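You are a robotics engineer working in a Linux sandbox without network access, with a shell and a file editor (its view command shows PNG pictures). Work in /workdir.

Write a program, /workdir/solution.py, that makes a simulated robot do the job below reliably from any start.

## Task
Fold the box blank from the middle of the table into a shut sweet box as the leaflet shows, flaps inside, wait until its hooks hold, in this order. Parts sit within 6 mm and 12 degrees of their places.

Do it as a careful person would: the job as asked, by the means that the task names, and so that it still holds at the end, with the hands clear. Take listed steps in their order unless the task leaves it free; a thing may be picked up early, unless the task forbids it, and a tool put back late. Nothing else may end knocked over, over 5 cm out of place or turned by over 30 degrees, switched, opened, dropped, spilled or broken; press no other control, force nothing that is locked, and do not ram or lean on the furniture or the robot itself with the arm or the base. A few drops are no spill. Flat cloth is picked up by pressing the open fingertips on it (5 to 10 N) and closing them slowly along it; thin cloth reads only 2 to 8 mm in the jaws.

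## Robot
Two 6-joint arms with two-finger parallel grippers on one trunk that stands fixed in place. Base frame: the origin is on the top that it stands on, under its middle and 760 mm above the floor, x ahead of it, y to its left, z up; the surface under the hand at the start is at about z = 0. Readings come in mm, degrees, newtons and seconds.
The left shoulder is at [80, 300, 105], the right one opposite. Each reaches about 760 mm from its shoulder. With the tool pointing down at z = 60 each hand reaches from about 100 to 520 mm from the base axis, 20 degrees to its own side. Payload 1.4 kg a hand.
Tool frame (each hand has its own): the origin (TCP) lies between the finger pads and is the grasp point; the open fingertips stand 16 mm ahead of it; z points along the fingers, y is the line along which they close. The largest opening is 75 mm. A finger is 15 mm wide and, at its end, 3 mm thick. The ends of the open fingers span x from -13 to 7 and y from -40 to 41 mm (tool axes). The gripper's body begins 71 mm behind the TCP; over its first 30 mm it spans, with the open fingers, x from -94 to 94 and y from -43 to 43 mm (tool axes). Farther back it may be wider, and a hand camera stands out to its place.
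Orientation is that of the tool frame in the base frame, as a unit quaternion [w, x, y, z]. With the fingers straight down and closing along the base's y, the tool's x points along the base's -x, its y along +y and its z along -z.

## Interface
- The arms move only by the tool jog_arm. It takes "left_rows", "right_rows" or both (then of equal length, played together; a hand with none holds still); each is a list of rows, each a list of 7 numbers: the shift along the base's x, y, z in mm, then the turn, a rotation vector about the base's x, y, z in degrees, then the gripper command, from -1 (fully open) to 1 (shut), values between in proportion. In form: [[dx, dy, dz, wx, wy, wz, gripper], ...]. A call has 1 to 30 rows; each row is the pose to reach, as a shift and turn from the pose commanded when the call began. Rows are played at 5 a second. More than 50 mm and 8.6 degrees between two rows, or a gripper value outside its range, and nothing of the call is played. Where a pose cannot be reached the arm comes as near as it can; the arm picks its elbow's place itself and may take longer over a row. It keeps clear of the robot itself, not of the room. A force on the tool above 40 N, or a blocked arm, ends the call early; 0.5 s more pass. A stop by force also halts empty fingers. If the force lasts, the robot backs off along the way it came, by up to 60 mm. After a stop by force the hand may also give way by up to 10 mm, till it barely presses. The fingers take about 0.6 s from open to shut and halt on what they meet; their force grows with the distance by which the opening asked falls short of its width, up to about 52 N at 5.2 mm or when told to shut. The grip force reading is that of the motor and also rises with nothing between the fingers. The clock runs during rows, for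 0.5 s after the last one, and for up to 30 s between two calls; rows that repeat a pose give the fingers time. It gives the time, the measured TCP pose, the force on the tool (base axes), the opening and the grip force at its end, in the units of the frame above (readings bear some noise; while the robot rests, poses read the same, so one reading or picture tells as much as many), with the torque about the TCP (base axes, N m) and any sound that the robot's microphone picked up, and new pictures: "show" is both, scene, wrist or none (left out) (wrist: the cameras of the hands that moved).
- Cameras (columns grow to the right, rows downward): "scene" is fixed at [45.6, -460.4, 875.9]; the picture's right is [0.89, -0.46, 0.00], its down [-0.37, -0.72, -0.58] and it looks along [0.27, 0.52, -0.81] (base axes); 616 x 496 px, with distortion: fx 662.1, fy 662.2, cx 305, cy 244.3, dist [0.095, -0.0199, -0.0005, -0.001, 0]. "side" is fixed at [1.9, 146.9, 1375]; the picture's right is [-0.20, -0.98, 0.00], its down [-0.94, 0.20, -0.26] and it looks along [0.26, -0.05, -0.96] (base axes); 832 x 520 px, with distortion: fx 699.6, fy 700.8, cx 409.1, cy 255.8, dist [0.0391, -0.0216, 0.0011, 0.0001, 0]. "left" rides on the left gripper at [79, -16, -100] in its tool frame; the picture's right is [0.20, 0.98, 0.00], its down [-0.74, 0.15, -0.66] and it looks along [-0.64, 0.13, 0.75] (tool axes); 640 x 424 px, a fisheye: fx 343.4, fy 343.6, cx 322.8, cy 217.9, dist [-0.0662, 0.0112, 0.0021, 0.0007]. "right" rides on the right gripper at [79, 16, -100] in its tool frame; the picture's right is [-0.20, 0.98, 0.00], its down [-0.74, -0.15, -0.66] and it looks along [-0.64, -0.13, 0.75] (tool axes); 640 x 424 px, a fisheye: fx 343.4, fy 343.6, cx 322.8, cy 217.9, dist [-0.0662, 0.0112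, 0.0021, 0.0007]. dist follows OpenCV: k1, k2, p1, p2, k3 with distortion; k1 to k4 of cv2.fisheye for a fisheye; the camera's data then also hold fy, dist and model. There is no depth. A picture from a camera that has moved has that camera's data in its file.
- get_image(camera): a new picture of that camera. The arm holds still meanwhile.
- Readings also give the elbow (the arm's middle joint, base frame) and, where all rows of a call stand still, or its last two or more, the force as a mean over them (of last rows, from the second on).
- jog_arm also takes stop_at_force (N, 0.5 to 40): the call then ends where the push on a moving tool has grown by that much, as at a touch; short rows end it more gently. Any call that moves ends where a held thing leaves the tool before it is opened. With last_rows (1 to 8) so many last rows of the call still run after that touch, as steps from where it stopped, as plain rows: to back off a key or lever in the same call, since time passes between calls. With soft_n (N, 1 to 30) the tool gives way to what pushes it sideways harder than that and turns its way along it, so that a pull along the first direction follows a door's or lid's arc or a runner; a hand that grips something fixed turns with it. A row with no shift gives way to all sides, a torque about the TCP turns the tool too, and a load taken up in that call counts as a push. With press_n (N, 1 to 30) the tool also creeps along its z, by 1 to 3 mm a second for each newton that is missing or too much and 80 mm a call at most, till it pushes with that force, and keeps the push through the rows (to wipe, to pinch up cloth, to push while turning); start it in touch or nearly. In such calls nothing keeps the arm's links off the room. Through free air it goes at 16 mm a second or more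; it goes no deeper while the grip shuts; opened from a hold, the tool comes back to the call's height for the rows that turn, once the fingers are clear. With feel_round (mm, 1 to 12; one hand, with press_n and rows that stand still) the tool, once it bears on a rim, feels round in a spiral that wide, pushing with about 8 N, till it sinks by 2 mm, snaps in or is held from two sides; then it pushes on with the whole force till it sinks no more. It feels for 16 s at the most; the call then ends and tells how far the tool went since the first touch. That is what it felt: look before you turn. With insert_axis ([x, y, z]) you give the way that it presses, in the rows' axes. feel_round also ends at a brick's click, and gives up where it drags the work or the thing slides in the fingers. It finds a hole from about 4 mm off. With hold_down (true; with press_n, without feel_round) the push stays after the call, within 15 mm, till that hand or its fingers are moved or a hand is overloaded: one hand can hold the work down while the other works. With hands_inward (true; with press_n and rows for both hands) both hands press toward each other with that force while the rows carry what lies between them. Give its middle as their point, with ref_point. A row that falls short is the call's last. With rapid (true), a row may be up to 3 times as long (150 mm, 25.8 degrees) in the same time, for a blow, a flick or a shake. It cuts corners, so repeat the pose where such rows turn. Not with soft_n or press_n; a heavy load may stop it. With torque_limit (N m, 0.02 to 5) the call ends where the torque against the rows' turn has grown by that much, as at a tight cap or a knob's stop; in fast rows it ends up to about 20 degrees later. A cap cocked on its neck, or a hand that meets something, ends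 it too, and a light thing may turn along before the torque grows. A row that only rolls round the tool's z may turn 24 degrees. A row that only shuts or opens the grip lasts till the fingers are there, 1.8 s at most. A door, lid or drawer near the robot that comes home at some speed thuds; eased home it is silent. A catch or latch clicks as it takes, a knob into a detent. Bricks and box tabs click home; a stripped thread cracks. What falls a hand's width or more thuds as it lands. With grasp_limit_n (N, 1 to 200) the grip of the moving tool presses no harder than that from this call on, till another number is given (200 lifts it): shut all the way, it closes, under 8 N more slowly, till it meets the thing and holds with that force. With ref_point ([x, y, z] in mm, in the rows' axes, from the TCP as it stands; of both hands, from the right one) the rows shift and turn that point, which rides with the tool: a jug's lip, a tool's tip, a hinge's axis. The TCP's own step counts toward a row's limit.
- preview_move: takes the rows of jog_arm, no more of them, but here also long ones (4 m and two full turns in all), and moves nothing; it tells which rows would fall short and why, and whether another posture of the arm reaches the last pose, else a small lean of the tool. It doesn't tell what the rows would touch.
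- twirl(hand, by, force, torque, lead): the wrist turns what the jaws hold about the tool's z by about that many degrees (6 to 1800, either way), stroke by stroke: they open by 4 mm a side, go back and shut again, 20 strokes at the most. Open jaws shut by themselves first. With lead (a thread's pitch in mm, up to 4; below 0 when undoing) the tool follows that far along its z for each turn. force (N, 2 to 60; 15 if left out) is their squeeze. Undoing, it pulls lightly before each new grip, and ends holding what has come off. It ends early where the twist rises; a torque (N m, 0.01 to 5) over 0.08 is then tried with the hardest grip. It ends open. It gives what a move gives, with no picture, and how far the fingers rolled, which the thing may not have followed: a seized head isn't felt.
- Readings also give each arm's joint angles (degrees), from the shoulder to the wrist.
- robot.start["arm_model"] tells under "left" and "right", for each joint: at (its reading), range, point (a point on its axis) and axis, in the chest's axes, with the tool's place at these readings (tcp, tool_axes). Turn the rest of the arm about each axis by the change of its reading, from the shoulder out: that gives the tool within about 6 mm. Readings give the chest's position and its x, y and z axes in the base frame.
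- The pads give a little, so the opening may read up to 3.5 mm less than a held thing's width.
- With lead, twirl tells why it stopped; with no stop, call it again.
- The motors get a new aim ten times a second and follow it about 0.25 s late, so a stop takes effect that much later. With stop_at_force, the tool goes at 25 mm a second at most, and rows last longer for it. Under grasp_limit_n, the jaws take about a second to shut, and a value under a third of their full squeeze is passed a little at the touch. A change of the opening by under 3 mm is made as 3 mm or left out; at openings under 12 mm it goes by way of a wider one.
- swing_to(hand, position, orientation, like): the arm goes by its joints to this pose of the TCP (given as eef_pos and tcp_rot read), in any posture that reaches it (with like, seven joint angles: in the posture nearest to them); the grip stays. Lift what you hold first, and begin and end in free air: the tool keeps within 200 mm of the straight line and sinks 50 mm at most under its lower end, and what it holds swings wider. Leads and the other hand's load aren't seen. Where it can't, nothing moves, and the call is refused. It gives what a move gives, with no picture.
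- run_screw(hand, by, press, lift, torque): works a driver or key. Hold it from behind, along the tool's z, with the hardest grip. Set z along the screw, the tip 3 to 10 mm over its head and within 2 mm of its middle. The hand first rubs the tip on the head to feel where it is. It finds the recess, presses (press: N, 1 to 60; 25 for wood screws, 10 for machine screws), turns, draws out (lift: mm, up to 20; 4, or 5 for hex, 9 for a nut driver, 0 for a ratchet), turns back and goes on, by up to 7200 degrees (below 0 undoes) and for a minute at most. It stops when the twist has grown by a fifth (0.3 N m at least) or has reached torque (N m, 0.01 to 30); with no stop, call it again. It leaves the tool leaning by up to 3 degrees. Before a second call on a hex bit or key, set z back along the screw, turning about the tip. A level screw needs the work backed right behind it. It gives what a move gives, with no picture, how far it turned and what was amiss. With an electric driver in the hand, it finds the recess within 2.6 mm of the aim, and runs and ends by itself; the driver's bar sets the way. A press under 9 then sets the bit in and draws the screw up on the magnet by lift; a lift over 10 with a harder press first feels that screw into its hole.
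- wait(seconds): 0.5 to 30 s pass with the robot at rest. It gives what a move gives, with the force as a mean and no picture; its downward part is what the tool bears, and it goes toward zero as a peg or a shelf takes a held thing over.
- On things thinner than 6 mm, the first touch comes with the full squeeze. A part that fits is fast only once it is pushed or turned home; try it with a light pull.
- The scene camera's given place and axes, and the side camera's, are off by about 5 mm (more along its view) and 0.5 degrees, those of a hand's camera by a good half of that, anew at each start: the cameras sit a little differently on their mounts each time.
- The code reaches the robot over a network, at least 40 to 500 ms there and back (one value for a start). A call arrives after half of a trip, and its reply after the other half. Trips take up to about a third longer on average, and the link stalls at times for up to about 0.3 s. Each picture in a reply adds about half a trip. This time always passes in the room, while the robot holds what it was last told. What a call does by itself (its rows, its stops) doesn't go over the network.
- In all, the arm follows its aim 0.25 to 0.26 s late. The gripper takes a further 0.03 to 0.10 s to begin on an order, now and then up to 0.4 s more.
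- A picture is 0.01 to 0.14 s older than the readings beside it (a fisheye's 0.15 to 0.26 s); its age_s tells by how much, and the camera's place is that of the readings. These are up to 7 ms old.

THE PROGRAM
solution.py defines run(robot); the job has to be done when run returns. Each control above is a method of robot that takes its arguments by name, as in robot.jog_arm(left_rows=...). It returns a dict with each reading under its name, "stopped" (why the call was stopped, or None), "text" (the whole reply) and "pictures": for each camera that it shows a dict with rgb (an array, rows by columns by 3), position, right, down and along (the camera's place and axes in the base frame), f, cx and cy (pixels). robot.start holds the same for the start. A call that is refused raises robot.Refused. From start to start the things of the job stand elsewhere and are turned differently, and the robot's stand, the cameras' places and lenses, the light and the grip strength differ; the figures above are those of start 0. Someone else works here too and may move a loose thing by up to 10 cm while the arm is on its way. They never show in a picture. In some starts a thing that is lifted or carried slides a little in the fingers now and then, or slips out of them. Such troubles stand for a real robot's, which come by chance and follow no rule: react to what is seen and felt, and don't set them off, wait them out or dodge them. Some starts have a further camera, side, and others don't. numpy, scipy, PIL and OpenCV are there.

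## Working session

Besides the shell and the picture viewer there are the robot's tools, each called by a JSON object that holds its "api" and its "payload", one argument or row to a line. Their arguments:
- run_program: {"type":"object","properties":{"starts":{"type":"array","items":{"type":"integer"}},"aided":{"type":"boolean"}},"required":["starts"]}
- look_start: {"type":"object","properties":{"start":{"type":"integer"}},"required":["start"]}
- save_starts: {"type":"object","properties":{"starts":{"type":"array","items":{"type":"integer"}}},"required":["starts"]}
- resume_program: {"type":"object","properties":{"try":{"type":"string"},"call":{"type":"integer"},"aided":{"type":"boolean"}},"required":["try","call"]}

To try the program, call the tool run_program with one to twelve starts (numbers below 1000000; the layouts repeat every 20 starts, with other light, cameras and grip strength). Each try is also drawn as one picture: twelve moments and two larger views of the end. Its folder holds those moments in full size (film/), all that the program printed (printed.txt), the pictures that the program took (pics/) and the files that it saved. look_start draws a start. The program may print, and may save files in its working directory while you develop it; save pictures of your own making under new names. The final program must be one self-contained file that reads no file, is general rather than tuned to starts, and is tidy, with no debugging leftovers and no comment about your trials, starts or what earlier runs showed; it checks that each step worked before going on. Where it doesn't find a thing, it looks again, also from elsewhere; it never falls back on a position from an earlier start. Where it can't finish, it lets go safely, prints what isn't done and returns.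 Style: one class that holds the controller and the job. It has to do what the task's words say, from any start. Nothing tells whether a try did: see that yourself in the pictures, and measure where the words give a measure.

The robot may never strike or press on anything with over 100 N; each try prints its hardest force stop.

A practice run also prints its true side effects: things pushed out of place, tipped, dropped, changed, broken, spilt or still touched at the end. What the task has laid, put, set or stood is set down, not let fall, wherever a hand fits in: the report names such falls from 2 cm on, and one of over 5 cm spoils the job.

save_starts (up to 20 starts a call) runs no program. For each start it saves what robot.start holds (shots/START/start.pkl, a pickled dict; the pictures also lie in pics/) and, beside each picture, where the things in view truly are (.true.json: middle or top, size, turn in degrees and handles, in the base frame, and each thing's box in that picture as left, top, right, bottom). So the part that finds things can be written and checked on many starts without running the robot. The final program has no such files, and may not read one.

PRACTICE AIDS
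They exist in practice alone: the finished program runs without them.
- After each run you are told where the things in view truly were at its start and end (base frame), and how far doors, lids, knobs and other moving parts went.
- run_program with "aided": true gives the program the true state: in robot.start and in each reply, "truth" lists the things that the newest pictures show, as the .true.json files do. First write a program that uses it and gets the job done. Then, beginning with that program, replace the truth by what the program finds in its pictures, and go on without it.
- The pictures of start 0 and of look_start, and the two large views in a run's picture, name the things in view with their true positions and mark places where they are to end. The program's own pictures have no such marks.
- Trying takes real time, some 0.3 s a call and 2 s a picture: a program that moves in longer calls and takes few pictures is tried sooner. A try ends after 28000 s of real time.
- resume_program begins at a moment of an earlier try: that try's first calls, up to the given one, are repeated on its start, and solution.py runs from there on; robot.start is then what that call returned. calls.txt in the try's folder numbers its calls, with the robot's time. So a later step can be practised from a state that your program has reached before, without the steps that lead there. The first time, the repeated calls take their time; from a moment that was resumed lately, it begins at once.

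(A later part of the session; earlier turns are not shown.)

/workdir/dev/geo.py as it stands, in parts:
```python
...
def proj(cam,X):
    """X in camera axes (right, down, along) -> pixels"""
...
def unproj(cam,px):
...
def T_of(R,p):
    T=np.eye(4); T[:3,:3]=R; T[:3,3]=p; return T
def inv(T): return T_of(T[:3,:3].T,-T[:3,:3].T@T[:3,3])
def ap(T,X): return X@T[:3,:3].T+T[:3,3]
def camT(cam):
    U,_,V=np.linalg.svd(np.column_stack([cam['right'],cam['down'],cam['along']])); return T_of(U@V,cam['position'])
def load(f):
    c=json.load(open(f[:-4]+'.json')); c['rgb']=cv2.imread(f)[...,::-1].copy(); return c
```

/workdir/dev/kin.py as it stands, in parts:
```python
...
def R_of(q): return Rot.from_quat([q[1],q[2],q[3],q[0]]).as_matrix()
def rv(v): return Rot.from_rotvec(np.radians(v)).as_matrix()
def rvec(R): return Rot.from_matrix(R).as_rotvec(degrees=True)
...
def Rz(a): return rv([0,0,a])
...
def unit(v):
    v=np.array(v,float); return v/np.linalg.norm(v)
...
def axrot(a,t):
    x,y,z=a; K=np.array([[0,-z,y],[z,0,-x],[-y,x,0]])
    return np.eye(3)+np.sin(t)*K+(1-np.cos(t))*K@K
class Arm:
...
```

View /workdir/tmp/m.png

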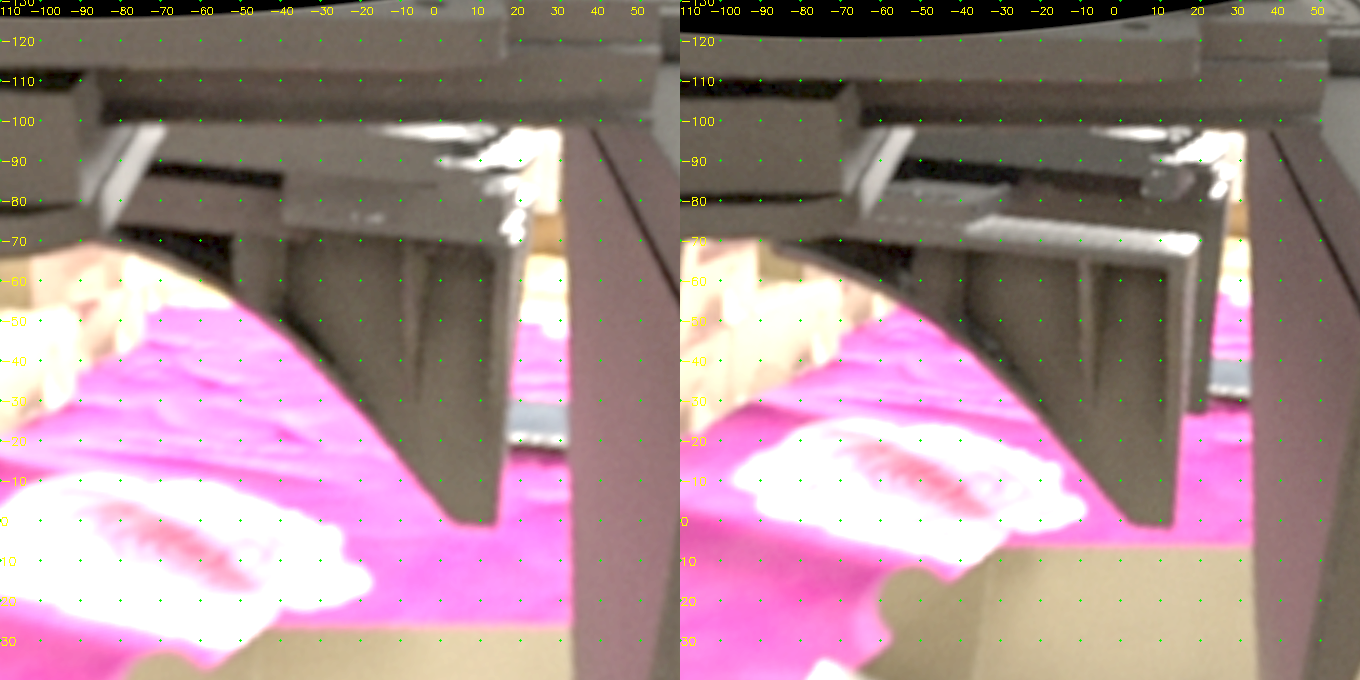

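```bash
cd /workdir
cat > dev/track.py <<'EOF'
from geo import *
from scipy.ndimage import map_coordinates
def _hook():
    ear=[(113+11*np.cos(a),87+11*np.sin(a)) for a in np.radians(np.linspace(-45,130,7))]
    return [(90.3,55.3),(130.5,57),(130.5,63.5),(117.5,76),*ear,(103,93.5),(90.3,104)]
def _m(P,su,sv): return [(su*u,sv*v) for u,v in P]
END=[(89,-53),(138,-53),(138,53),(89,53)]
SIDE=[(87,106),(124,114.5),(124,201.5),(87,209.5)]
CORN=[(85.5,211),(125.5,218),(125.5,238),(85.5,240)]
PAN={'floor':(None,None,None,[(-89,-54),(89,-54),(89,54),(-89,54)]),
 'front':('floor',(0,-54),(0,-1),[(-90.3,-54),(-90.3,-104),(90.3,-104),(90.3,-54)]),
 'back':('floor',(0,54),(0,1),[(-90.3,54),(-90.3,104.3),(90.3,104.3),(90.3,54)]),
 'lid':('back',(0,104.3),(0,1),[(-87,104.3),(-87,210.3),(87,210.3),(87,104.3)]),
 'tuck':('lid',(0,210.3),(0,1),[(-85.5,210.3),(-85.5,240),(85.5,240),(85.5,210.3)])}
for e,s in (('F',1),('N',-1)):
    PAN['end'+e]=('floor',(89*s,0),(s,0),_m(END,s,1))
    PAN['hookF'+e]=('front',(90.3*s,0),(s,0),_m(_hook(),s,-1))
    PAN['hookB'+e]=('back',(90.3*s,0),(s,0),_m(_hook(),s,1))
    PAN['side'+e]=('lid',(87*s,0),(s,0),_m(SIDE,s,1))
    PAN['corn'+e]=('tuck',(85.5*s,0),(s,0),_m(CORN,s,1))
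NAMES=list(PAN); IDX={n:i for i,n in enumerate(NAMES)}; NP=len(NAMES)
PARENT=[IDX.get(PAN[n][0],-1) for n in NAMES]
ANC=np.zeros((NP,NP),bool)
for i in range(1,NP): ANC[i]=ANC[PARENT[i]]; ANC[i,i]=True
HP=np.array([[0,0,0]]+[[*PAN[n][1],0] for n in NAMES[1:]],float)
HA=np.array([[0,0,1]]+[[PAN[n][2][1],-PAN[n][2][0],0] for n in NAMES[1:]],float)
POLY=[np.array(PAN[n][3],float) for n in NAMES]
TRUE={'front wall':'front','back wall':'back','far end wall':'endF','near end wall':'endN','far front hook tab':'hookFF','near front hook tab':'hookFN','far back hook tab':'hookBF','near back hook tab':'hookBN','lid':'lid','tuck flap':'tuck','far lid side flap':'sideF','near lid side flap':'sideN','far lid corner tab':'cornF','near lid corner tab':'cornN'}
def angles(**k):
    a=np.zeros(NP)
    for n,v in k.items(): a[IDX[n]]=v
    return a
A0=angles(front=51.5,back=-1.4,endF=23.9,endN=37.8,hookFF=10,hookFN=20,hookBF=24,hookBN=61.9,lid=1,tuck=34,sideF=33.9,sideN=31.9,cornF=16,cornN=41.9)
def frames(B,A):
    T=[B]
    for i in range(1,NP):
        R=axrot(HA[i],np.radians(A[i])); T.append(T[PARENT[i]]@T_of(R,HP[i]-R@HP[i]))
    return np.array(T)
def inside(P,x,y):
    a=P; b=np.roll(P,-1,0); x=x[...,None]; y=y[...,None]
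    return (((a[:,1]>y)!=(b[:,1]>y))&(x<a[:,0]+(y-a[:,1])*(b[:,0]-a[:,0])/(b[:,1]-a[:,1]+1e-9))).sum(-1)%2==1
RIM,CREASE,SLIT=0,1,2
def _samples(step=4.):
    rows=[]
    def add(i,a,b,kind,inward):
        a,b=np.array(a,float),np.array(b,float); L=np.linalg.norm(b-a); n=max(1,int(round(L/step))); t=(b-a)/L
        for f in (np.arange(n)+.5)/n: rows.append([i,kind,*(a+f*(b-a)),0,*t,0,*(inward*np.array([-t[1],t[0]])),0])
    for i,P in enumerate(POLY):
        Q=np.roll(P,-1,0); sg=np.sign((P[:,0]*Q[:,1]-P[:,1]*Q[:,0]).sum())
        for k,(a,b) in enumerate(zip(P,Q)):
            on=lambda j:abs(np.cross(np.r_[a,0]-HP[j],HA[j])[2])<.1 and abs(np.cross(np.r_[b,0]-HP[j],HA[j])[2])<.1
            if any(on(j) for j in range(1,NP) if PARENT[j]==i): continue
            add(i,a,b,CREASE if i and on(i) else RIM,sg)
    for e,s in (('F',1),('N',-1)):
        for t in (1,-1): add(IDX['end'+e],(110*s,27*t),(128*s,41.7*t),SLIT,1)
    r=np.array(rows); return r[:,0].astype(int),r[:,1].astype(int),r[:,2:5],r[:,5:8],r[:,8:11]
SP,SK,SX,ST,SN=_samples()
def first_hit(T,D):
    """T: panel frames in camera axes, D: rays; distance (in units of D) to each panel, inf if missed"""
    out=np.full((NP,len(D)),np.inf)
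    for i in range(NP):
        R,p=T[i,:3,:3],T[i,:3,3]; o=-p@R; d=D@R
        t=-o[2]/np.where(abs(d[:,2])<1e-9,1e-9,d[:,2]); x=o[0]+t*d[:,0]; y=o[1]+t*d[:,1]; P=POLY[i]
        k=np.flatnonzero((t>0)&(x>P[:,0].min())&(x<P[:,0].max())&(y>P[:,1].min())&(y<P[:,1].max()))
        if len(k): k=k[inside(P,x[k],y[k])]; out[i,k]=t[k]
    return out
MOUNT={h:T_of(np.column_stack([[s*.2025,.9793,0],[-.7395,s*.153,-.6555],[-.642,s*.1327,.755]]),[78.6,-s*16.5,-100.4]) for h,s in (('left',1),('right',-1))}
for h in MOUNT:
    U,_,V=np.linalg.svd(MOUNT[h][:3,:3]); MOUNT[h][:3,:3]=U@V
def hand_hulls(w):
    out=[]
    for s in (1,-1):
        sec=lambda d,wd,th:[[x,s*(w/2+y),16-d] for x,y in ((7,0),(7,th),(7-wd,0),(7-wd,th*.6))]
        out+=[np.array(sec(0,10,1.7)+sec(27,34,6.5)),np.array(sec(27,34,6.5)+sec(50,61,16)),np.array(sec(50,61,16)+sec(67,98,23)+sec(88,101,23))]
    out.append(np.array([[x,y,z] for x in (-94,10) for y in (-45,45) for z in (-60,-100)],float))
    return out
def draw_hulls(cam,T,hulls,mask,grow):
    for P in hulls:
        f=np.linspace(0,1,5)[:,None,None,None]; Q=ap(T,(f*P[:,None]+(1-f)*P[None]).reshape(-1,3))
        Q=Q[Q[:,2]>0.05*np.linalg.norm(Q,axis=1)]
        if len(Q)>2:
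            hull=cv2.convexHull(proj(cam,Q).round().astype(np.int32)); cv2.fillConvexPoly(mask,hull,0); cv2.polylines(mask,[hull],True,0,2*grow+1)
class View:
    def __init__(s,cam,hulls=()):
        s.cam=cam; rgb=cam['rgb'].astype(np.float32); h,w=rgb.shape[:2]
        L=np.log(cv2.GaussianBlur(rgb,(0,0),1.1)+10)
        s.lum=np.log(cv2.GaussianBlur(rgb.mean(2),(0,0),0.9)+10)
        y=L[...,1]-L[...,2]; r=L[...,0]-L[...,1]
        s.yel=y; s.red=r
        s.free=np.ones((h,w),np.uint8)
        if cam['model']=='fisheye':
            yy,xx=np.mgrid[:h,:w]; s.free[np.hypot(xx-cam['cx'],yy-cam['cy'])>335]=0
        s.free[:3]=s.free[-3:]=0; s.free[:,:3]=s.free[:,-3:]=0
        for T,H,g in hulls: draw_hulls(cam,T,H,s.free,g)
        s.tone(0.28)
    def tone(s,y0):
        s.card=np.clip((s.yel-0.5*np.maximum(s.red-0.45,0)-(y0-0.27))/0.24,0,1)
def at(img,px,order=1): return cv2.remap(img,px[...,0].astype(np.float32),px[...,1].astype(np.float32),cv2.INTER_LINEAR if order else cv2.INTER_NEAREST)
def measure(v,T,reach):
    """edge offsets along the normals for box frames T (camera axes)"""
    R=T[SP,:3,:3]; X=np.einsum('nij,nj->ni',R,SX)+T[SP,:3,3]
    tg=np.einsum('nij,nj->ni',R,ST); inw=np.einsum('nij,nj->ni',R,SN)
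    p=proj(v.cam,X); dt=proj(v.cam,X+tg)-p; sc=np.linalg.norm(dt,axis=1); dt/=sc[:,None]+1e-9
    n=np.stack([-dt[:,1],dt[:,0]],1); w=((proj(v.cam,X+inw)-p)*n).sum(1); n*=-np.where(w<0,-1,1)[:,None]
    ok=(X[:,2]>0.3*np.linalg.norm(X,axis=1))&(at(v.free,p[:,None],0)[:,0]>0)&(sc>0.25)
    k=np.flatnonzero(ok)
    if len(k)==0: return None
    hit=first_hit(T,X[k]); dist=np.linalg.norm(X[k],axis=1)
    k=k[hit.min(0)>1-2.5/dist]
    if len(k)==0: return None
    X,p,n,dt,sc=X[k],p[k],n[k],dt[k],sc[k]
    side=[np.isfinite(first_hit(T,unproj(v.cam,p+n*o)).min(0)) for o in (-3.,2.5,min(reach,6.)+1)]
    sil=side[0]&~side[1]&~side[2]&(SK[k]!=SLIT); sil2=~side[0]&side[1]&side[2]&(SK[k]==CREASE)
    inner=side[0]&side[1]
    o=np.arange(-reach-3,reach+3.5,1.)
    G=p[:,None,None]+n[:,None,None]*o[None,:,None,None]+(dt*np.clip(sc*1.4,1,3.5)[:,None])[:,None,None]*np.array([-1,-.5,0,.5,1])[None,None,:,None]
    G2=G.reshape(len(k),-1,2); pro=lambda im:at(im,G2).reshape(len(k),len(o),5).mean(2)
    c,l,fr=pro(v.card),pro(v.lum),at(v.free,G[:,:,2],0)>0
    sh=lambda a,d:a[:,3+d:a.shape[1]-3+d]
    step=lambda a:(sh(a,-1)+sh(a,-2)-sh(a,1)-sh(a,2))/2
    ridge=sh(l,0)-(sh(l,-2)+sh(l,2)+sh(l,-3)+sh(l,3))/4
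    sharp=np.abs(sh(l,-1)-sh(l,1))
    oncard=np.minimum(sh(c,-3),sh(c,3))>0.25
    S=np.zeros_like(ridge)
    S[sil]=(np.maximum(step(c),0)*(0.75+0.25*np.minimum(sharp/0.25,1)))[sil]/0.2
    S[sil2]=np.maximum(-step(c),0)[sil2]/0.2
    m=inner&(SK[k]==CREASE); S[m]=(np.maximum(2.2*ridge-0.5*sharp,0.8*sharp)*oncard)[m]/0.03
    m=inner&(SK[k]==RIM); S[m]=(np.maximum(1.5*ridge-0.5*sharp,sharp)*oncard)[m]/0.04
    m=inner&(SK[k]==SLIT); S[m]=(-ridge*oncard)[m]/0.03
    S*=sh(fr,0)&sh(fr,-3)&sh(fr,3); oo=o[3:-3]
    pk=np.zeros_like(S,bool); pk[:,1:-1]=(S[:,1:-1]>=S[:,:-2])&(S[:,1:-1]>S[:,2:])
    j=(np.minimum(S,2.5+0.1*S)*pk*np.exp(-.5*(oo/(0.7*reach))**2)).argmax(1); i=np.arange(len(k)); j=np.clip(j,1,len(oo)-2)
    a,b,cc=S[i,j-1],S[i,j],S[i,j+1]
    d=oo[j]+np.clip(0.5*(a-cc)/np.minimum(a-2*b+cc,-1e-6),-.5,.5)
    good=pk[i,j]&(b>1)
    wt=np.where(sil|sil2,1.,0.7 if reach<=6 else 0.25)*good*np.minimum(sc,1)
    return dict(k=k,X=X,p=p,n=n,d=d,w=wt,sil=sil|sil2,used=sil|sil2|inner,sc=sc)
def jac(cam,T,m):
    """d(normal offset)/d(box rot (deg, camera axes, about floor middle), box shift, angles)"""
    X=m['X']; e=np.eye(3)*0.01
    g=np.stack([((proj(cam,X+e[i])-m['p'])*m['n']).sum(1)/0.01 for i in range(3)],1)
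    ax=np.einsum('nij,nj->ni',T[:,:3,:3],HA); hp=np.einsum('nij,nj->ni',T[:,:3,:3],HP)+T[:,:3,3]
    Ja=np.radians(np.einsum('nj,nkj->nk',g,np.cross(ax[None],X[:,None]-hp[None])))*ANC[SP[m['k']]]
    return np.radians(np.cross(X-T[0,:3,3],g)),g,Ja
def overlay(v,T,m=None,k=1):
    im=cv2.resize(v.cam['rgb'][...,::-1],None,fx=k,fy=k,interpolation=cv2.INTER_CUBIC); m=m or measure(v,T,4)
    im[cv2.resize(cv2.morphologyEx(v.free,cv2.MORPH_GRADIENT,np.ones((2,2))),None,fx=k,fy=k,interpolation=0)>0]=(255,128,0)
    if m:
      for p,d,w,u in zip(m['p'],m['d'],m['w'],m['used']):
        cv2.circle(im,tuple(((p+.5)*k).astype(int)),1,(0,255,0) if w>0 and abs(d)<1.5 else (0,0,255) if u else (255,255,0),-1)
    return im
def fit_cam(v,C,B,A,sig_r=4.,sig_t=8.,sig_a=None,sched=(36,28,20,14,10,7,5,4,4),pivot=(0,0,130.)):
    """camera pose C (and angles) against a known box frame B"""
    A_=A.copy(); A=A.copy(); sig_a=np.full(NP,1e-3) if sig_a is None else np.maximum(sig_a,1e-3)
    M=inv(C)@B; acc=np.zeros(6); pv=np.array(pivot)
    for reach in sched:
        T=frames(M,A); m=measure(v,T,reach)
        if m is None: return C,A,0,0,None
        _,g,Ja=jac(v.cam,T,m); J=np.hstack([np.radians(np.cross(m['X']-pv,g)),g,Ja])
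        P=1/np.r_[[sig_r]*3,[sig_t]*3,sig_a]**2; x0=np.r_[acc,A-A_]; x=np.zeros(len(P)); s=max(reach/4,1.0)
        for it in range(6):
            r=m['d']-J@x; w=m['w']/(1+(r/(s*(2.5 if it==0 else 1)))**2)**2/(2*s)**2
            Hs=J.T@(J*w[:,None])+np.diag(P); x=np.linalg.solve(Hs,J.T@(w*m['d'])-P*x0)
        R=rv(x[:3]); M=T_of(R,pv-R@pv+x[3:6])@M; acc+=x[:6]; A+=x[6:]
    m=measure(v,frames(M,A),4)
    if m is None: return C,A,0,0,None
    good=(m['w']>0)&(abs(m['d'])<1.5)
    return B@inv(M),A,good.sum(),good[m['sil']].mean() if m['sil'].any() else 0,np.sqrt(np.diag(np.linalg.inv(Hs)))
EOF
cat > tmp/cal1.py <<'EOF'
import sys,time; sys.path.insert(0,'dev')
from track import *
d=sys.argv[1]
L=pickle.load(open(d+'/log.pkl','rb'))
B=T_of(Rz(9),[290,-10,1.2]); ims=[]; data=[]
for h in ('left','right'):
    fs=sorted(glob.glob(d+f'/pics/*_{h}.png'))[1:]; rs=[r for r in L if h in r['pics']]
    if h=='left': fs=fs[4:]; rs=rs[4:]
    assert len(fs)==len(rs)
    for f,r in zip(fs,rs):
        c=load(f); t=time.time(); v=View(c,[(inv(MOUNT[h]),hand_hulls(r[h+'_width']),14)]); C0=camT(c)
        C,A,n,q,sd=fit_cam(v,C0,B,A0)
        Tt=T_of(R_of(r[h+'_tcp_rot']),r[h+'_eef_pos']); E=C@inv(C0); tip=ap(Tt,np.array([0,0,16.]))
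        q6=np.array(r[h+'_joint angles'])[Arm.J]
        print(h[0],f[-13:-4],n,round(q,2),'rot tool',(Tt[:3,:3].T@rvec(E[:3,:3])).round(1),'tip',(ap(E,tip)-tip).round(1),'sd',sd[:6].max().round(1) if n else '',q6.round(),round(time.time()-t,2))
        ims.append(cv2.resize(overlay(v,frames(inv(C)@B,A)),None,fx=.6,fy=.6,interpolation=cv2.INTER_AREA)); data.append(dict(h=h,q=q6,C0=C0,C=C,n=n,qual=q,Tt=Tt,f=f,sd=sd,w=r[h+'_width']))
pickle.dump(data,open(d+'/cal.pkl','wb'))
ims=ims[::4]+[ims[0]*0]
cv2.imwrite('tmp/m.png',np.vstack([np.hstack(ims[i:i+4]) for i in range(0,12,4)]))
EOF
python3 tmp/cal1.py runs/008_start0
```

```text
l /014_left 379 0.96 rot tool [-1.1  1.4 -4.2] tip [ 2.1  4.9 -5.1] sd 0.6 [ 31.   2. 114.  64.  63.  -2.] 0.21
l /015_left 447 0.74 rot tool [ 2.   0.4 -4.6] tip [-5.2 10.3 -4.2] sd 0.6 [  26.   20.   83.   78.   66. -100.] 0.14
l /017_left 396 0.87 rot tool [-1.1  1.9 -3.4] tip [ 4.2  9.6 -6.2] sd 0.7 [ 31.   5. 101.  70.  86.  20.] 0.1
l /018_left 377 0.94 rot tool [-2.2 -0.1 -3.4] tip [  5.8  10.7 -11.9] sd 0.5 [ 33. -21. 133.  41.  87.  61.] 0.09
l /020_left 353 0.72 rot tool [-1.   3.2 -3.6] tip [ 5.   8.8 -7.8] sd 1.0 [ 58. -38. 136.  53.  93.  -3.] 0.12
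l /021_left 389 0.92 rot tool [-2.3 -0.1 -4.2] tip [  8.3   9.4 -10.2] sd 0.3 [ 42.  -1. 123.  43.  68.  70.] 0.1
l /023_left 360 0.85 rot tool [-1.7 -0.6 -4.1] tip [ 4.5  6.4 -6.7] sd 0.5 [ 22.  18. 106.  69.  59.  70.] 0.19
l /024_left 377 0.97 rot tool [-2.  -1.2 -4.5] tip [ 10.5  10.3 -13.1] sd 0.5 [ 43.  -6. 128.  32.  67.  96.] 0.13
l /025_left 393 0.94 rot tool [-2.3 -1.  -4. ] tip [ 11.6  11.6 -12.6] sd 0.4 [ 51.  -7. 129.  29.  76.  89.] 0.15
l /027_left 252 0.86 rot tool [ 0.8  2.5 -2.2] tip [ 5.8 12.8 -9.5] sd 0.5 [ 61.   4. 122.  31. 118. -47.] 0.11
l /029_left 300 0.71 rot tool [-1.6 -0.2 -4.7] tip [ 2.1  1.1 -7.2] sd 0.9 [  0.   1. 124.  50.  52.  50.] 0.09
l /031_left 390 0.91 rot tool [-1.   2.5 -3.6] tip [ 5.2 11.9 -5.3] sd 0.5 [54.  8. 99. 60. 85. -1.] 0.1
l /032_left 395 0.9 rot tool [-2.1 -1.7 -3.6] tip [ 11.1  14.8 -10.5] sd 0.4 [ 52.  -6. 120.  48.  86. 100.] 0.1
l /034_left 192 0.56 rot tool [ 1.   2.9 -1.3] tip [  4.2   9.9 -10.3] sd 0.9 [ 58.  -9. 134.  27. 125. -54.] 0.08
l /036_left 379 0.96 rot tool [-2.3 -0.3 -4.2] tip [ 7.8 10.6 -9.3] sd 0.5 [ 42.   5. 113.  52.  68.  77.] 0.09
l /038_left 405 0.86 rot tool [-2.5 -1.  -3.1] tip [12.5 14.3 -8.2] sd 0.3 [ 60.   4. 111.  50.  94.  86.] 0.1
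l /039_left 428 0.7 rot tool [-0.9  1.8 -4.4] tip [  5.4   6.5 -11.4] sd 0.5 [ 28. -25. 137.  48.  68.  22.] 0.11
l /040_left 360 0.84 rot tool [ 0.9  2.3 -3.1] tip [ 3.2 10.8 -4.1] sd 1.1 [ 46.  22.  80.  78.  99. -33.] 0.09
l /042_left 330 0.73 rot tool [ 2.   2.5 -3.4] tip [-1.1  8.9 -8.3] sd 1.3 [ 36.  14.  95.  58.  89. -51.] 0.16
l /043_left 422 0.94 rot tool [-2.1  1.9 -2.9] tip [ 8.1 12.3 -4.5] sd 0.4 [66. 16. 90. 65. 98. 19.] 0.19
l /044_left 432 0.9 rot tool [-1.7  0.9 -4.1] tip [  6.4  10.3 -10.5] sd 0.4 [ 34. -16. 130.  53.  75.  53.] 0.18
l /046_left 357 0.97 rot tool [-2.1  0.4 -3.2] tip [ 4.9 11.4 -3.6] sd 0.7 [41. 31. 66. 79. 94. 42.] 0.1
r 049_right 347 0.82 rot tool [ 2.4  0.  -0.7] tip [-3.2  6.1  1. ] sd 1.6 [ 89.  26.  82.  77. 125.  -9.] 0.1
r 050_right 428 0.91 rot tool [ 0.6 -4.  -0.9] tip [-4.2  4.4 -4.3] sd 0.5 [58. 16. 92. 64. 83. 78.] 0.11
r 052_right 311 0.87 rot tool [-1.  -3.6 -0.9] tip [-2.5  3.1 -2.8] sd 1.0 [ 47.   9. 112.  53.  66. 105.] 0.08
r 053_right 358 0.95 rot tool [ 2.  -2.7 -0.3] tip [-3.2  3.9  1.4] sd 1.0 [ 61.  23.  81.  75. 117.  41.] 0.1
r 055_right 442 0.9 rot tool [ 2.3 -2.6 -1. ] tip [-2.8  1.4 -3. ] sd 0.5 [ 58.   8. 103.  55.  80.  43.] 0.1
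r 056_right 448 0.96 rot tool [ 3.1  0.3 -0.5] tip [ 1.3  0.2 -0.8] sd 0.7 [49. 21. 80. 78. 73. -9.] 0.14
r 057_right 290 0.86 rot tool [-0.1 -4.  -0.6] tip [-1.5  3.5 -4.1] sd 0.6 [42. 31. 84. 84. 69. 79.] 0.08
r 059_right 410 0.96 rot tool [ 2.8  1.3 -0.8] tip [ 1.8  0.2 -5.2] sd 0.5 [ 58.  23.  86.  59.  70. -25.] 0.1
r 060_right 543 0.94 rot tool [ 2.7 -1.6 -1.3] tip [-2.4 -3.6 -1.6] sd 1.0 [ 20.   5. 113.  63.  51.  11.] 0.11
r 062_right 339 0.82 rot tool [ 2.4 -0.9 -0.6] tip [-1.2  1.6  2.7] sd 0.9 [ 78.   4. 106.  67. 112.   2.] 0.16
r 063_right 322 0.81 rot tool [-0.5 -3.9 -0.7] tip [-2.2  3.8 -4.5] sd 0.5 [43. 27. 89. 74. 65. 90.] 0.09
r 065_right 422 0.96 rot tool [ 3.2 -1.7 -0.8] tip [-5.5 -0.   3.3] sd 1.3 [39. 12. 92. 60. 86.  6.] 0.09
r 066_right 352 0.88 rot tool [-1.4 -3.  -1.1] tip [-2.5  3.9 -1.4] sd 0.7 [ 52.  11. 107.  37.  84. 113.] 0.09
r 068_right 425 0.89 rot tool [ 1.3 -3.2 -1. ] tip [-1.7 -0.6 -0.5] sd 0.9 [ 34.   2. 113.  66.  72.  50.] 0.1
r 069_right 487 0.78 rot tool [ 0.8 -3.5 -0.9] tip [-4.5  3.7 -0.2] sd 0.5 [ 65.  -3. 113.  57. 100.  70.] 0.12
r 070_right 578 0.93 rot tool [ 3.1  0.4 -0.7] tip [-2.7  2.3  4. ] sd 0.7 [ 47.  20.  79.  69.  94. -21.] 0.12
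r 072_right 395 0.73 rot tool [ 0.4 -3.1 -0.9] tip [-5.2  3.9 -4.7] sd 0.5 [ 76.  25.  82.  63. 108.  80.] 0.11
r 073_right 415 0.83 rot tool [-1.1 -3.6 -0.7] tip [-6.2  7.5 -4.6] sd 0.5 [ 73.  37.  61.  79. 116. 104.] 0.1
r 074_right 347 0.88 rot tool [ 1.1 -3.5 -0.6] tip [-2.5  3.5 -6.2] sd 0.6 [39. 37. 73. 60. 54. 73.] 0.1
r 076_right 487 0.9 rot tool [ 1.8 -3.  -1.1] tip [-2.8  1.6 -3.2] sd 0.4 [ 56.   7. 107.  49.  81.  53.] 0.11
r 077_right 533 0.98 rot tool [ 3.3 -2.4 -0.6] tip [-0.1 -0.8 -0.7] sd 0.8 [32. 28. 84. 86. 61. 18.] 0.11
r 078_right 403 0.95 rot tool [ 2.6  1.4 -1. ] tip [-0.5 -0.1 -0.3] sd 0.9 [ 50.  28.  77.  53.  82. -33.] 0.1
```

View /workdir/tmp/m.png

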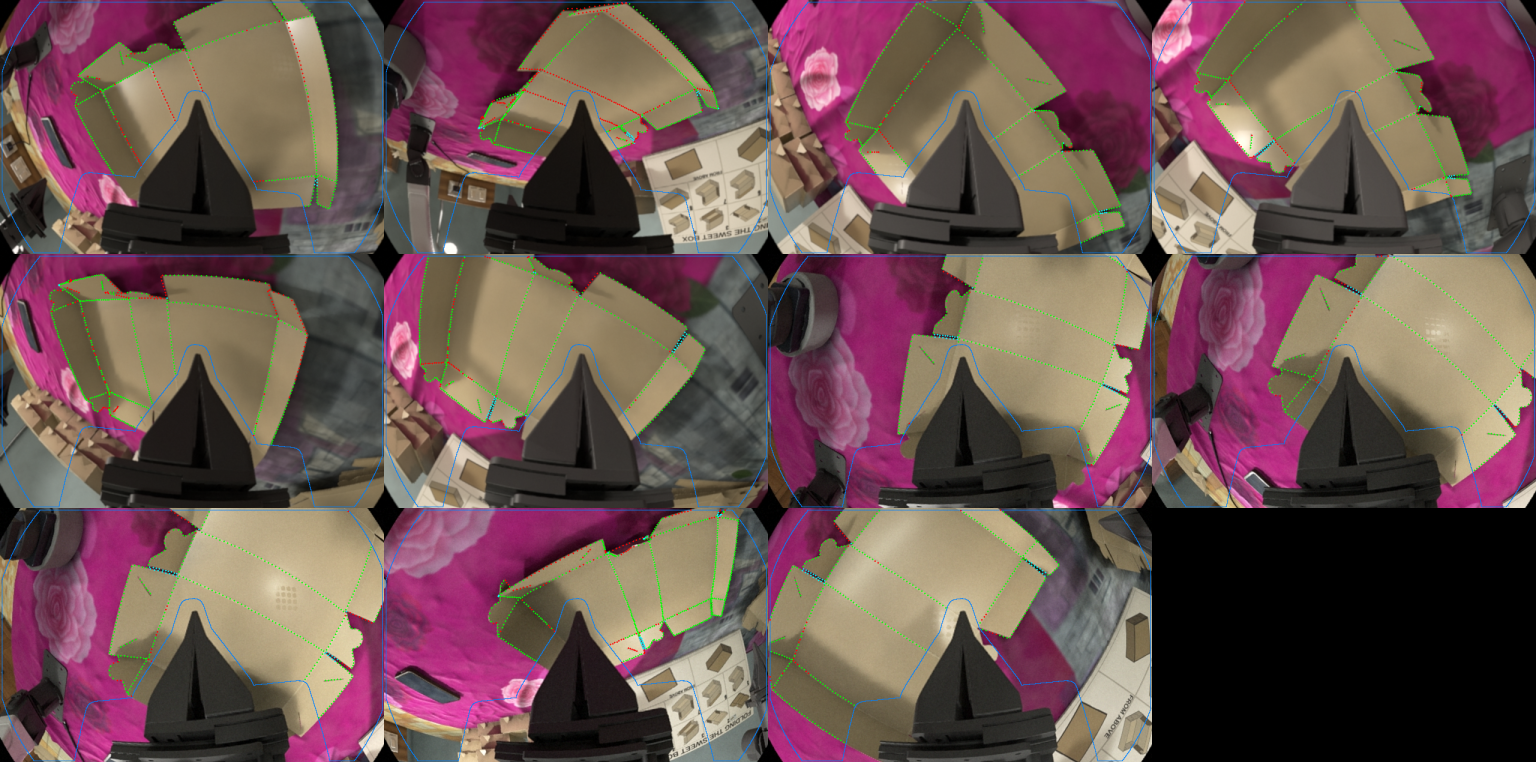

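```bash
cd /workdir; python3 tmp/cal1.py runs/008_start7 | awk '{printf "%s/%s ", $3,$4}'; echo; cat > tmp/cal2.py <<'EOF'
import sys; sys.path.insert(0,'dev')
from track import *
np.set_printoptions(suppress=True,linewidth=200)
for d,st in (('runs/008_start0',0),('runs/008_start7',7)):
  data=pickle.load(open(d+'/cal.pkl','rb')); S=pickle.load(open(f'shots/{st}/start.pkl','rb'))
  for h in ('left','right'):
    arm=Arm(S,h); D=[x for x in data if x['h']==h and x['qual']>0.7]
    print(d,h,len(D),'fk-read',np.abs([arm.fk(x['q'])[0]-x['Tt'][:3,3] for x in D]).max(0).round(2),np.abs([rvec(arm.fk(x['q'])[1]@x['Tt'][:3,:3].T) for x in D]).max().round(2))
    def rows(x,terms):
        p,R,P,A=arm.fk(x['q'],True); tip=p+16*R[:,2]
        tw=lambda a,pt:np.r_[a*2.5,np.radians(np.cross(a,tip-pt))]
        cols=[tw(A[j],P[j]) for j in range(6)]; pri=[3]*6
        C=x['C0']; cols+=[np.r_[0,0,0,C[:3,i]] for i in range(3)]; pri+=[3,3,6]
        cols+=[tw(C[:3,i],C[:3,3]) for i in range(3)]; pri+=[.4]*3
        coms=[(P[0]+P[1])/2,(P[1]+P[2])/2,(P[2]+P[3])/2,(P[3]+P[4])/2,P[5],P[5]+R[:,2]*55]; ms=[.1,1.4,1.0,.45,.4,.7]
        tau=np.array([sum(ms[k]*9.81*np.cross(coms[k]-P[j],[0,0,-1])@A[j]/1000 for k in range(j,6)) for j in range(6)])
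        if 'g' in terms: cols+=[cols[j]*tau[j] for j in range(1,5)]; pri+=[.5,.5,2,2]
        if 's' in terms: cols+=[cols[j]*np.tanh(tau[j]/0.05) for j in range(1,6)]; pri+=[.5]*5
        if 'b' in terms: cols+=[np.r_[0,0,0,e] for e in np.eye(3)]+[tw(e,P[0]) for e in np.eye(3)[:2]]; pri+=[3]*3+[1]*2
        if 'k' in terms: cols+=[cols[j]*(x['q'][j]-arm.at[j])/57 for j in range(6)]; pri+=[1]*6
        if 'l' in terms: cols+=[np.r_[0,0,0,unit(P[2]-P[1])],np.r_[0,0,0,unit(P[3]-P[2])]]; pri+=[2,2]
        if 't' in terms: cols+=[tw(R[:,i],tip) for i in range(2)]; pri+=[3,3]
        E=x['C']@inv(x['C0']); y=np.r_[rvec(E[:3,:3])*2.5,ap(E,tip)-tip]
        return np.array(cols).T,y,np.array(pri)
    for terms in ('','g','t','b','gt','gb','gs','gk','gbt','gsbklt'):
        Z=[rows(x,terms) for x in D]; pri=Z[0][2]
        def solve(Z):
            J=np.vstack([z[0] for z in Z]); y=np.concatenate([z[1] for z in Z]); return np.linalg.solve(J.T@J+np.diag(1/pri**2),J.T@y)
        r=np.array([Z[i][1]-Z[i][0]@solve(Z[:i]+Z[i+1:]) for i in range(len(Z))])
        print('  ',terms.ljust(7),'loo rot',(r[:,:3]/2.5).std(0).round(2),'pos',r[:,3:].std(0).round(2),solve(Z).round(1) if terms in('g','gbt') else '')
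EOF
python3 tmp/cal2.py
```

```text
395/0.72 485/0.78 397/0.89 360/0.92 461/0.62 383/0.88 350/0.86 379/0.93 351/0.89 263/0.86 284/0.79 354/0.84 377/0.9 227/0.76 395/0.9 388/0.86 394/0.77 339/0.83 326/0.75 333/0.8 393/0.83 347/0.9 345/0.77 421/0.9 320/0.87 343/0.94 438/0.85 450/0.94 303/0.85 420/0.96 524/0.94 347/0.74 331/0.83 448/0.94 350/0.87 485/0.89 486/0.72 557/0.88 375/0.73 401/0.78 344/0.9 462/0.88 523/0.97 403/0.92 
runs/008_start0 left 21 fk-read [0.4  0.7  0.62] 0.14
           loo rot [0.39 0.51 0.16] pos [1.54 2.62 1.82] 
   g       loo rot [0.48 0.45 0.18] pos [1.41 2.5  1.33] [-1.6  1.  -1.9  2.2  0.8  1.9 -0.7 -0.5  7.3  0.1 -0.1 -0.1 -0.1  0.3  0.3 -0.1]
   t       loo rot [0.4  0.51 0.16] pos [1.54 2.62 1.83] 
   b       loo rot [0.34 0.43 0.18] pos [1.13 1.08 1.29] 
   gt      loo rot [0.48 0.45 0.18] pos [1.41 2.5  1.33] 
   gb      loo rot [0.33 0.41 0.18] pos [1.21 1.1  1.36] 
   gs      loo rot [0.51 0.47 0.18] pos [1.33 2.5  1.32] 
   gk      loo rot [0.47 0.48 0.28] pos [1.61 2.05 1.34] 
   gbt     loo rot [0.34 0.41 0.19] pos [1.21 1.1  1.36] [-0.4 -0.5  0.2  2.3  1.1  3.  -1.2 -0.3  5.5  0.  -0.  -0.  -0.   0.1  0.4  0.1  9.2  0.8 -2.8 -0.3 -0.   0.2 -0.1]
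   gsbklt  loo rot [0.38 0.42 0.22] pos [1.07 0.97 1.31] 
runs/008_start0 right 22 fk-read [0.48 0.49 0.56] 0.12
           loo rot [0.54 0.48 0.23] pos [1.56 1.28 2.45] 
   g       loo rot [0.53 0.41 0.23] pos [1.64 1.17 2.7 ] [ 1.5 -0.  -1.6 -0.8  2.7  0.5 -0.5 -2.2 -5.2 -0.7  0.   0.1  0.1  0.3  0.2  0.5]
   t       loo rot [0.56 0.48 0.24] pos [1.56 1.28 2.43] 
   b       loo rot [0.27 0.25 0.19] pos [1.27 0.86 0.9 ] 
   gt      loo rot [0.55 0.4  0.23] pos [1.63 1.17 2.67] 
   gb      loo rot [0.21 0.27 0.16] pos [1.21 0.91 0.87] 
   gs      loo rot [0.53 0.38 0.24] pos [1.68 1.09 2.66] 
   gk      loo rot [0.53 0.41 0.24] pos [1.45 1.27 2.72] 
   gbt     loo rot [0.21 0.27 0.17] pos [1.2  0.91 0.86] [ 0.7 -0.5 -0.1 -0.8  1.8  0.1 -1.3  0.8 -5.3 -0.  -0.1 -0.   0.1  0.   0.3  0.3 -1.5  2.5 -0.6 -1.2 -1.2 -0.3 -0.4]
   gsbklt  loo rot [0.21 0.26 0.16] pos [1.27 0.81 0.72] 
runs/008_start7 left 21 fk-read [0.46 0.48 0.66] 0.17
           loo rot [0.82 0.45 0.33] pos [1.51 3.79 2.21] 
   g       loo rot [0.92 0.53 0.32] pos [1.52 3.81 1.41] [ 1.5 -4.1  4.3 -5.3 -0.  -0.3 -1.5  0.9  3.2 -0.1 -0.5 -0.4  0.2 -0.1 -0.1 -0. ]
   t       loo rot [0.82 0.47 0.34] pos [1.51 3.78 2.2 ] 
   b       loo rot [0.34 0.34 0.2 ] pos [1.14 0.96 0.56] 
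   gt      loo rot [0.92 0.54 0.33] pos [1.52 3.81 1.41] 
   gb      loo rot [0.33 0.35 0.2 ] pos [1.2  0.99 0.56] 
   gs      loo rot [0.94 0.61 0.32] pos [1.74 3.83 1.47] 
   gk      loo rot [0.78 0.45 0.39] pos [2.26 2.51 1.22] 
   gbt     loo rot [0.33 0.35 0.21] pos [1.2  1.   0.56] [ -0.4  -0.4   1.2  -3.8  -0.6  -1.9  -2.    0.5   6.3  -0.   -0.1   0.    0.   -0.1   0.3  -0.3 -15.7   0.2  -5.2  -0.4  -0.8   0.4  -0.1]
   gsbklt  loo rot [0.36 0.36 0.17] pos [1.21 0.97 0.61] 
runs/008_start7 right 22 fk-read [0.56 0.6  0.62] 0.14
           loo rot [0.44 0.5  0.2 ] pos [1.4  1.16 2.15] 
   g       loo rot [0.46 0.38 0.19] pos [1.46 1.13 2.32] [ 0.8 -0.5 -0.7 -0.7  0.7  0.   0.4 -0.6 -3.9 -0.6 -0.2 -0.2  0.1  0.2  0.2  0.8]
   t       loo rot [0.47 0.49 0.21] pos [1.39 1.15 2.14] 
   b       loo rot [0.29 0.28 0.19] pos [1.26 0.96 0.95] 
   gt      loo rot [0.47 0.38 0.2 ] pos [1.45 1.13 2.3 ] 
   gb      loo rot [0.24 0.3  0.17] pos [1.24 1.02 0.95] 
   gs      loo rot [0.45 0.36 0.2 ] pos [1.49 1.04 2.28] 
   gk      loo rot [0.44 0.39 0.2 ] pos [1.37 1.15 2.35] 
   gbt     loo rot [0.24 0.3  0.17] pos [1.24 1.02 0.96] [ 0.2 -0.7  0.  -0.7 -0.1 -0.3 -0.9  1.5 -3.7 -0.  -0.1 -0.   0.1  0.   0.2  0.4 -1.8  0.7 -0.3 -1.1 -0.9  0.2 -0.2]
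   gsbklt  loo rot [0.24 0.28 0.17] pos [1.3  0.9  0.87] 
```

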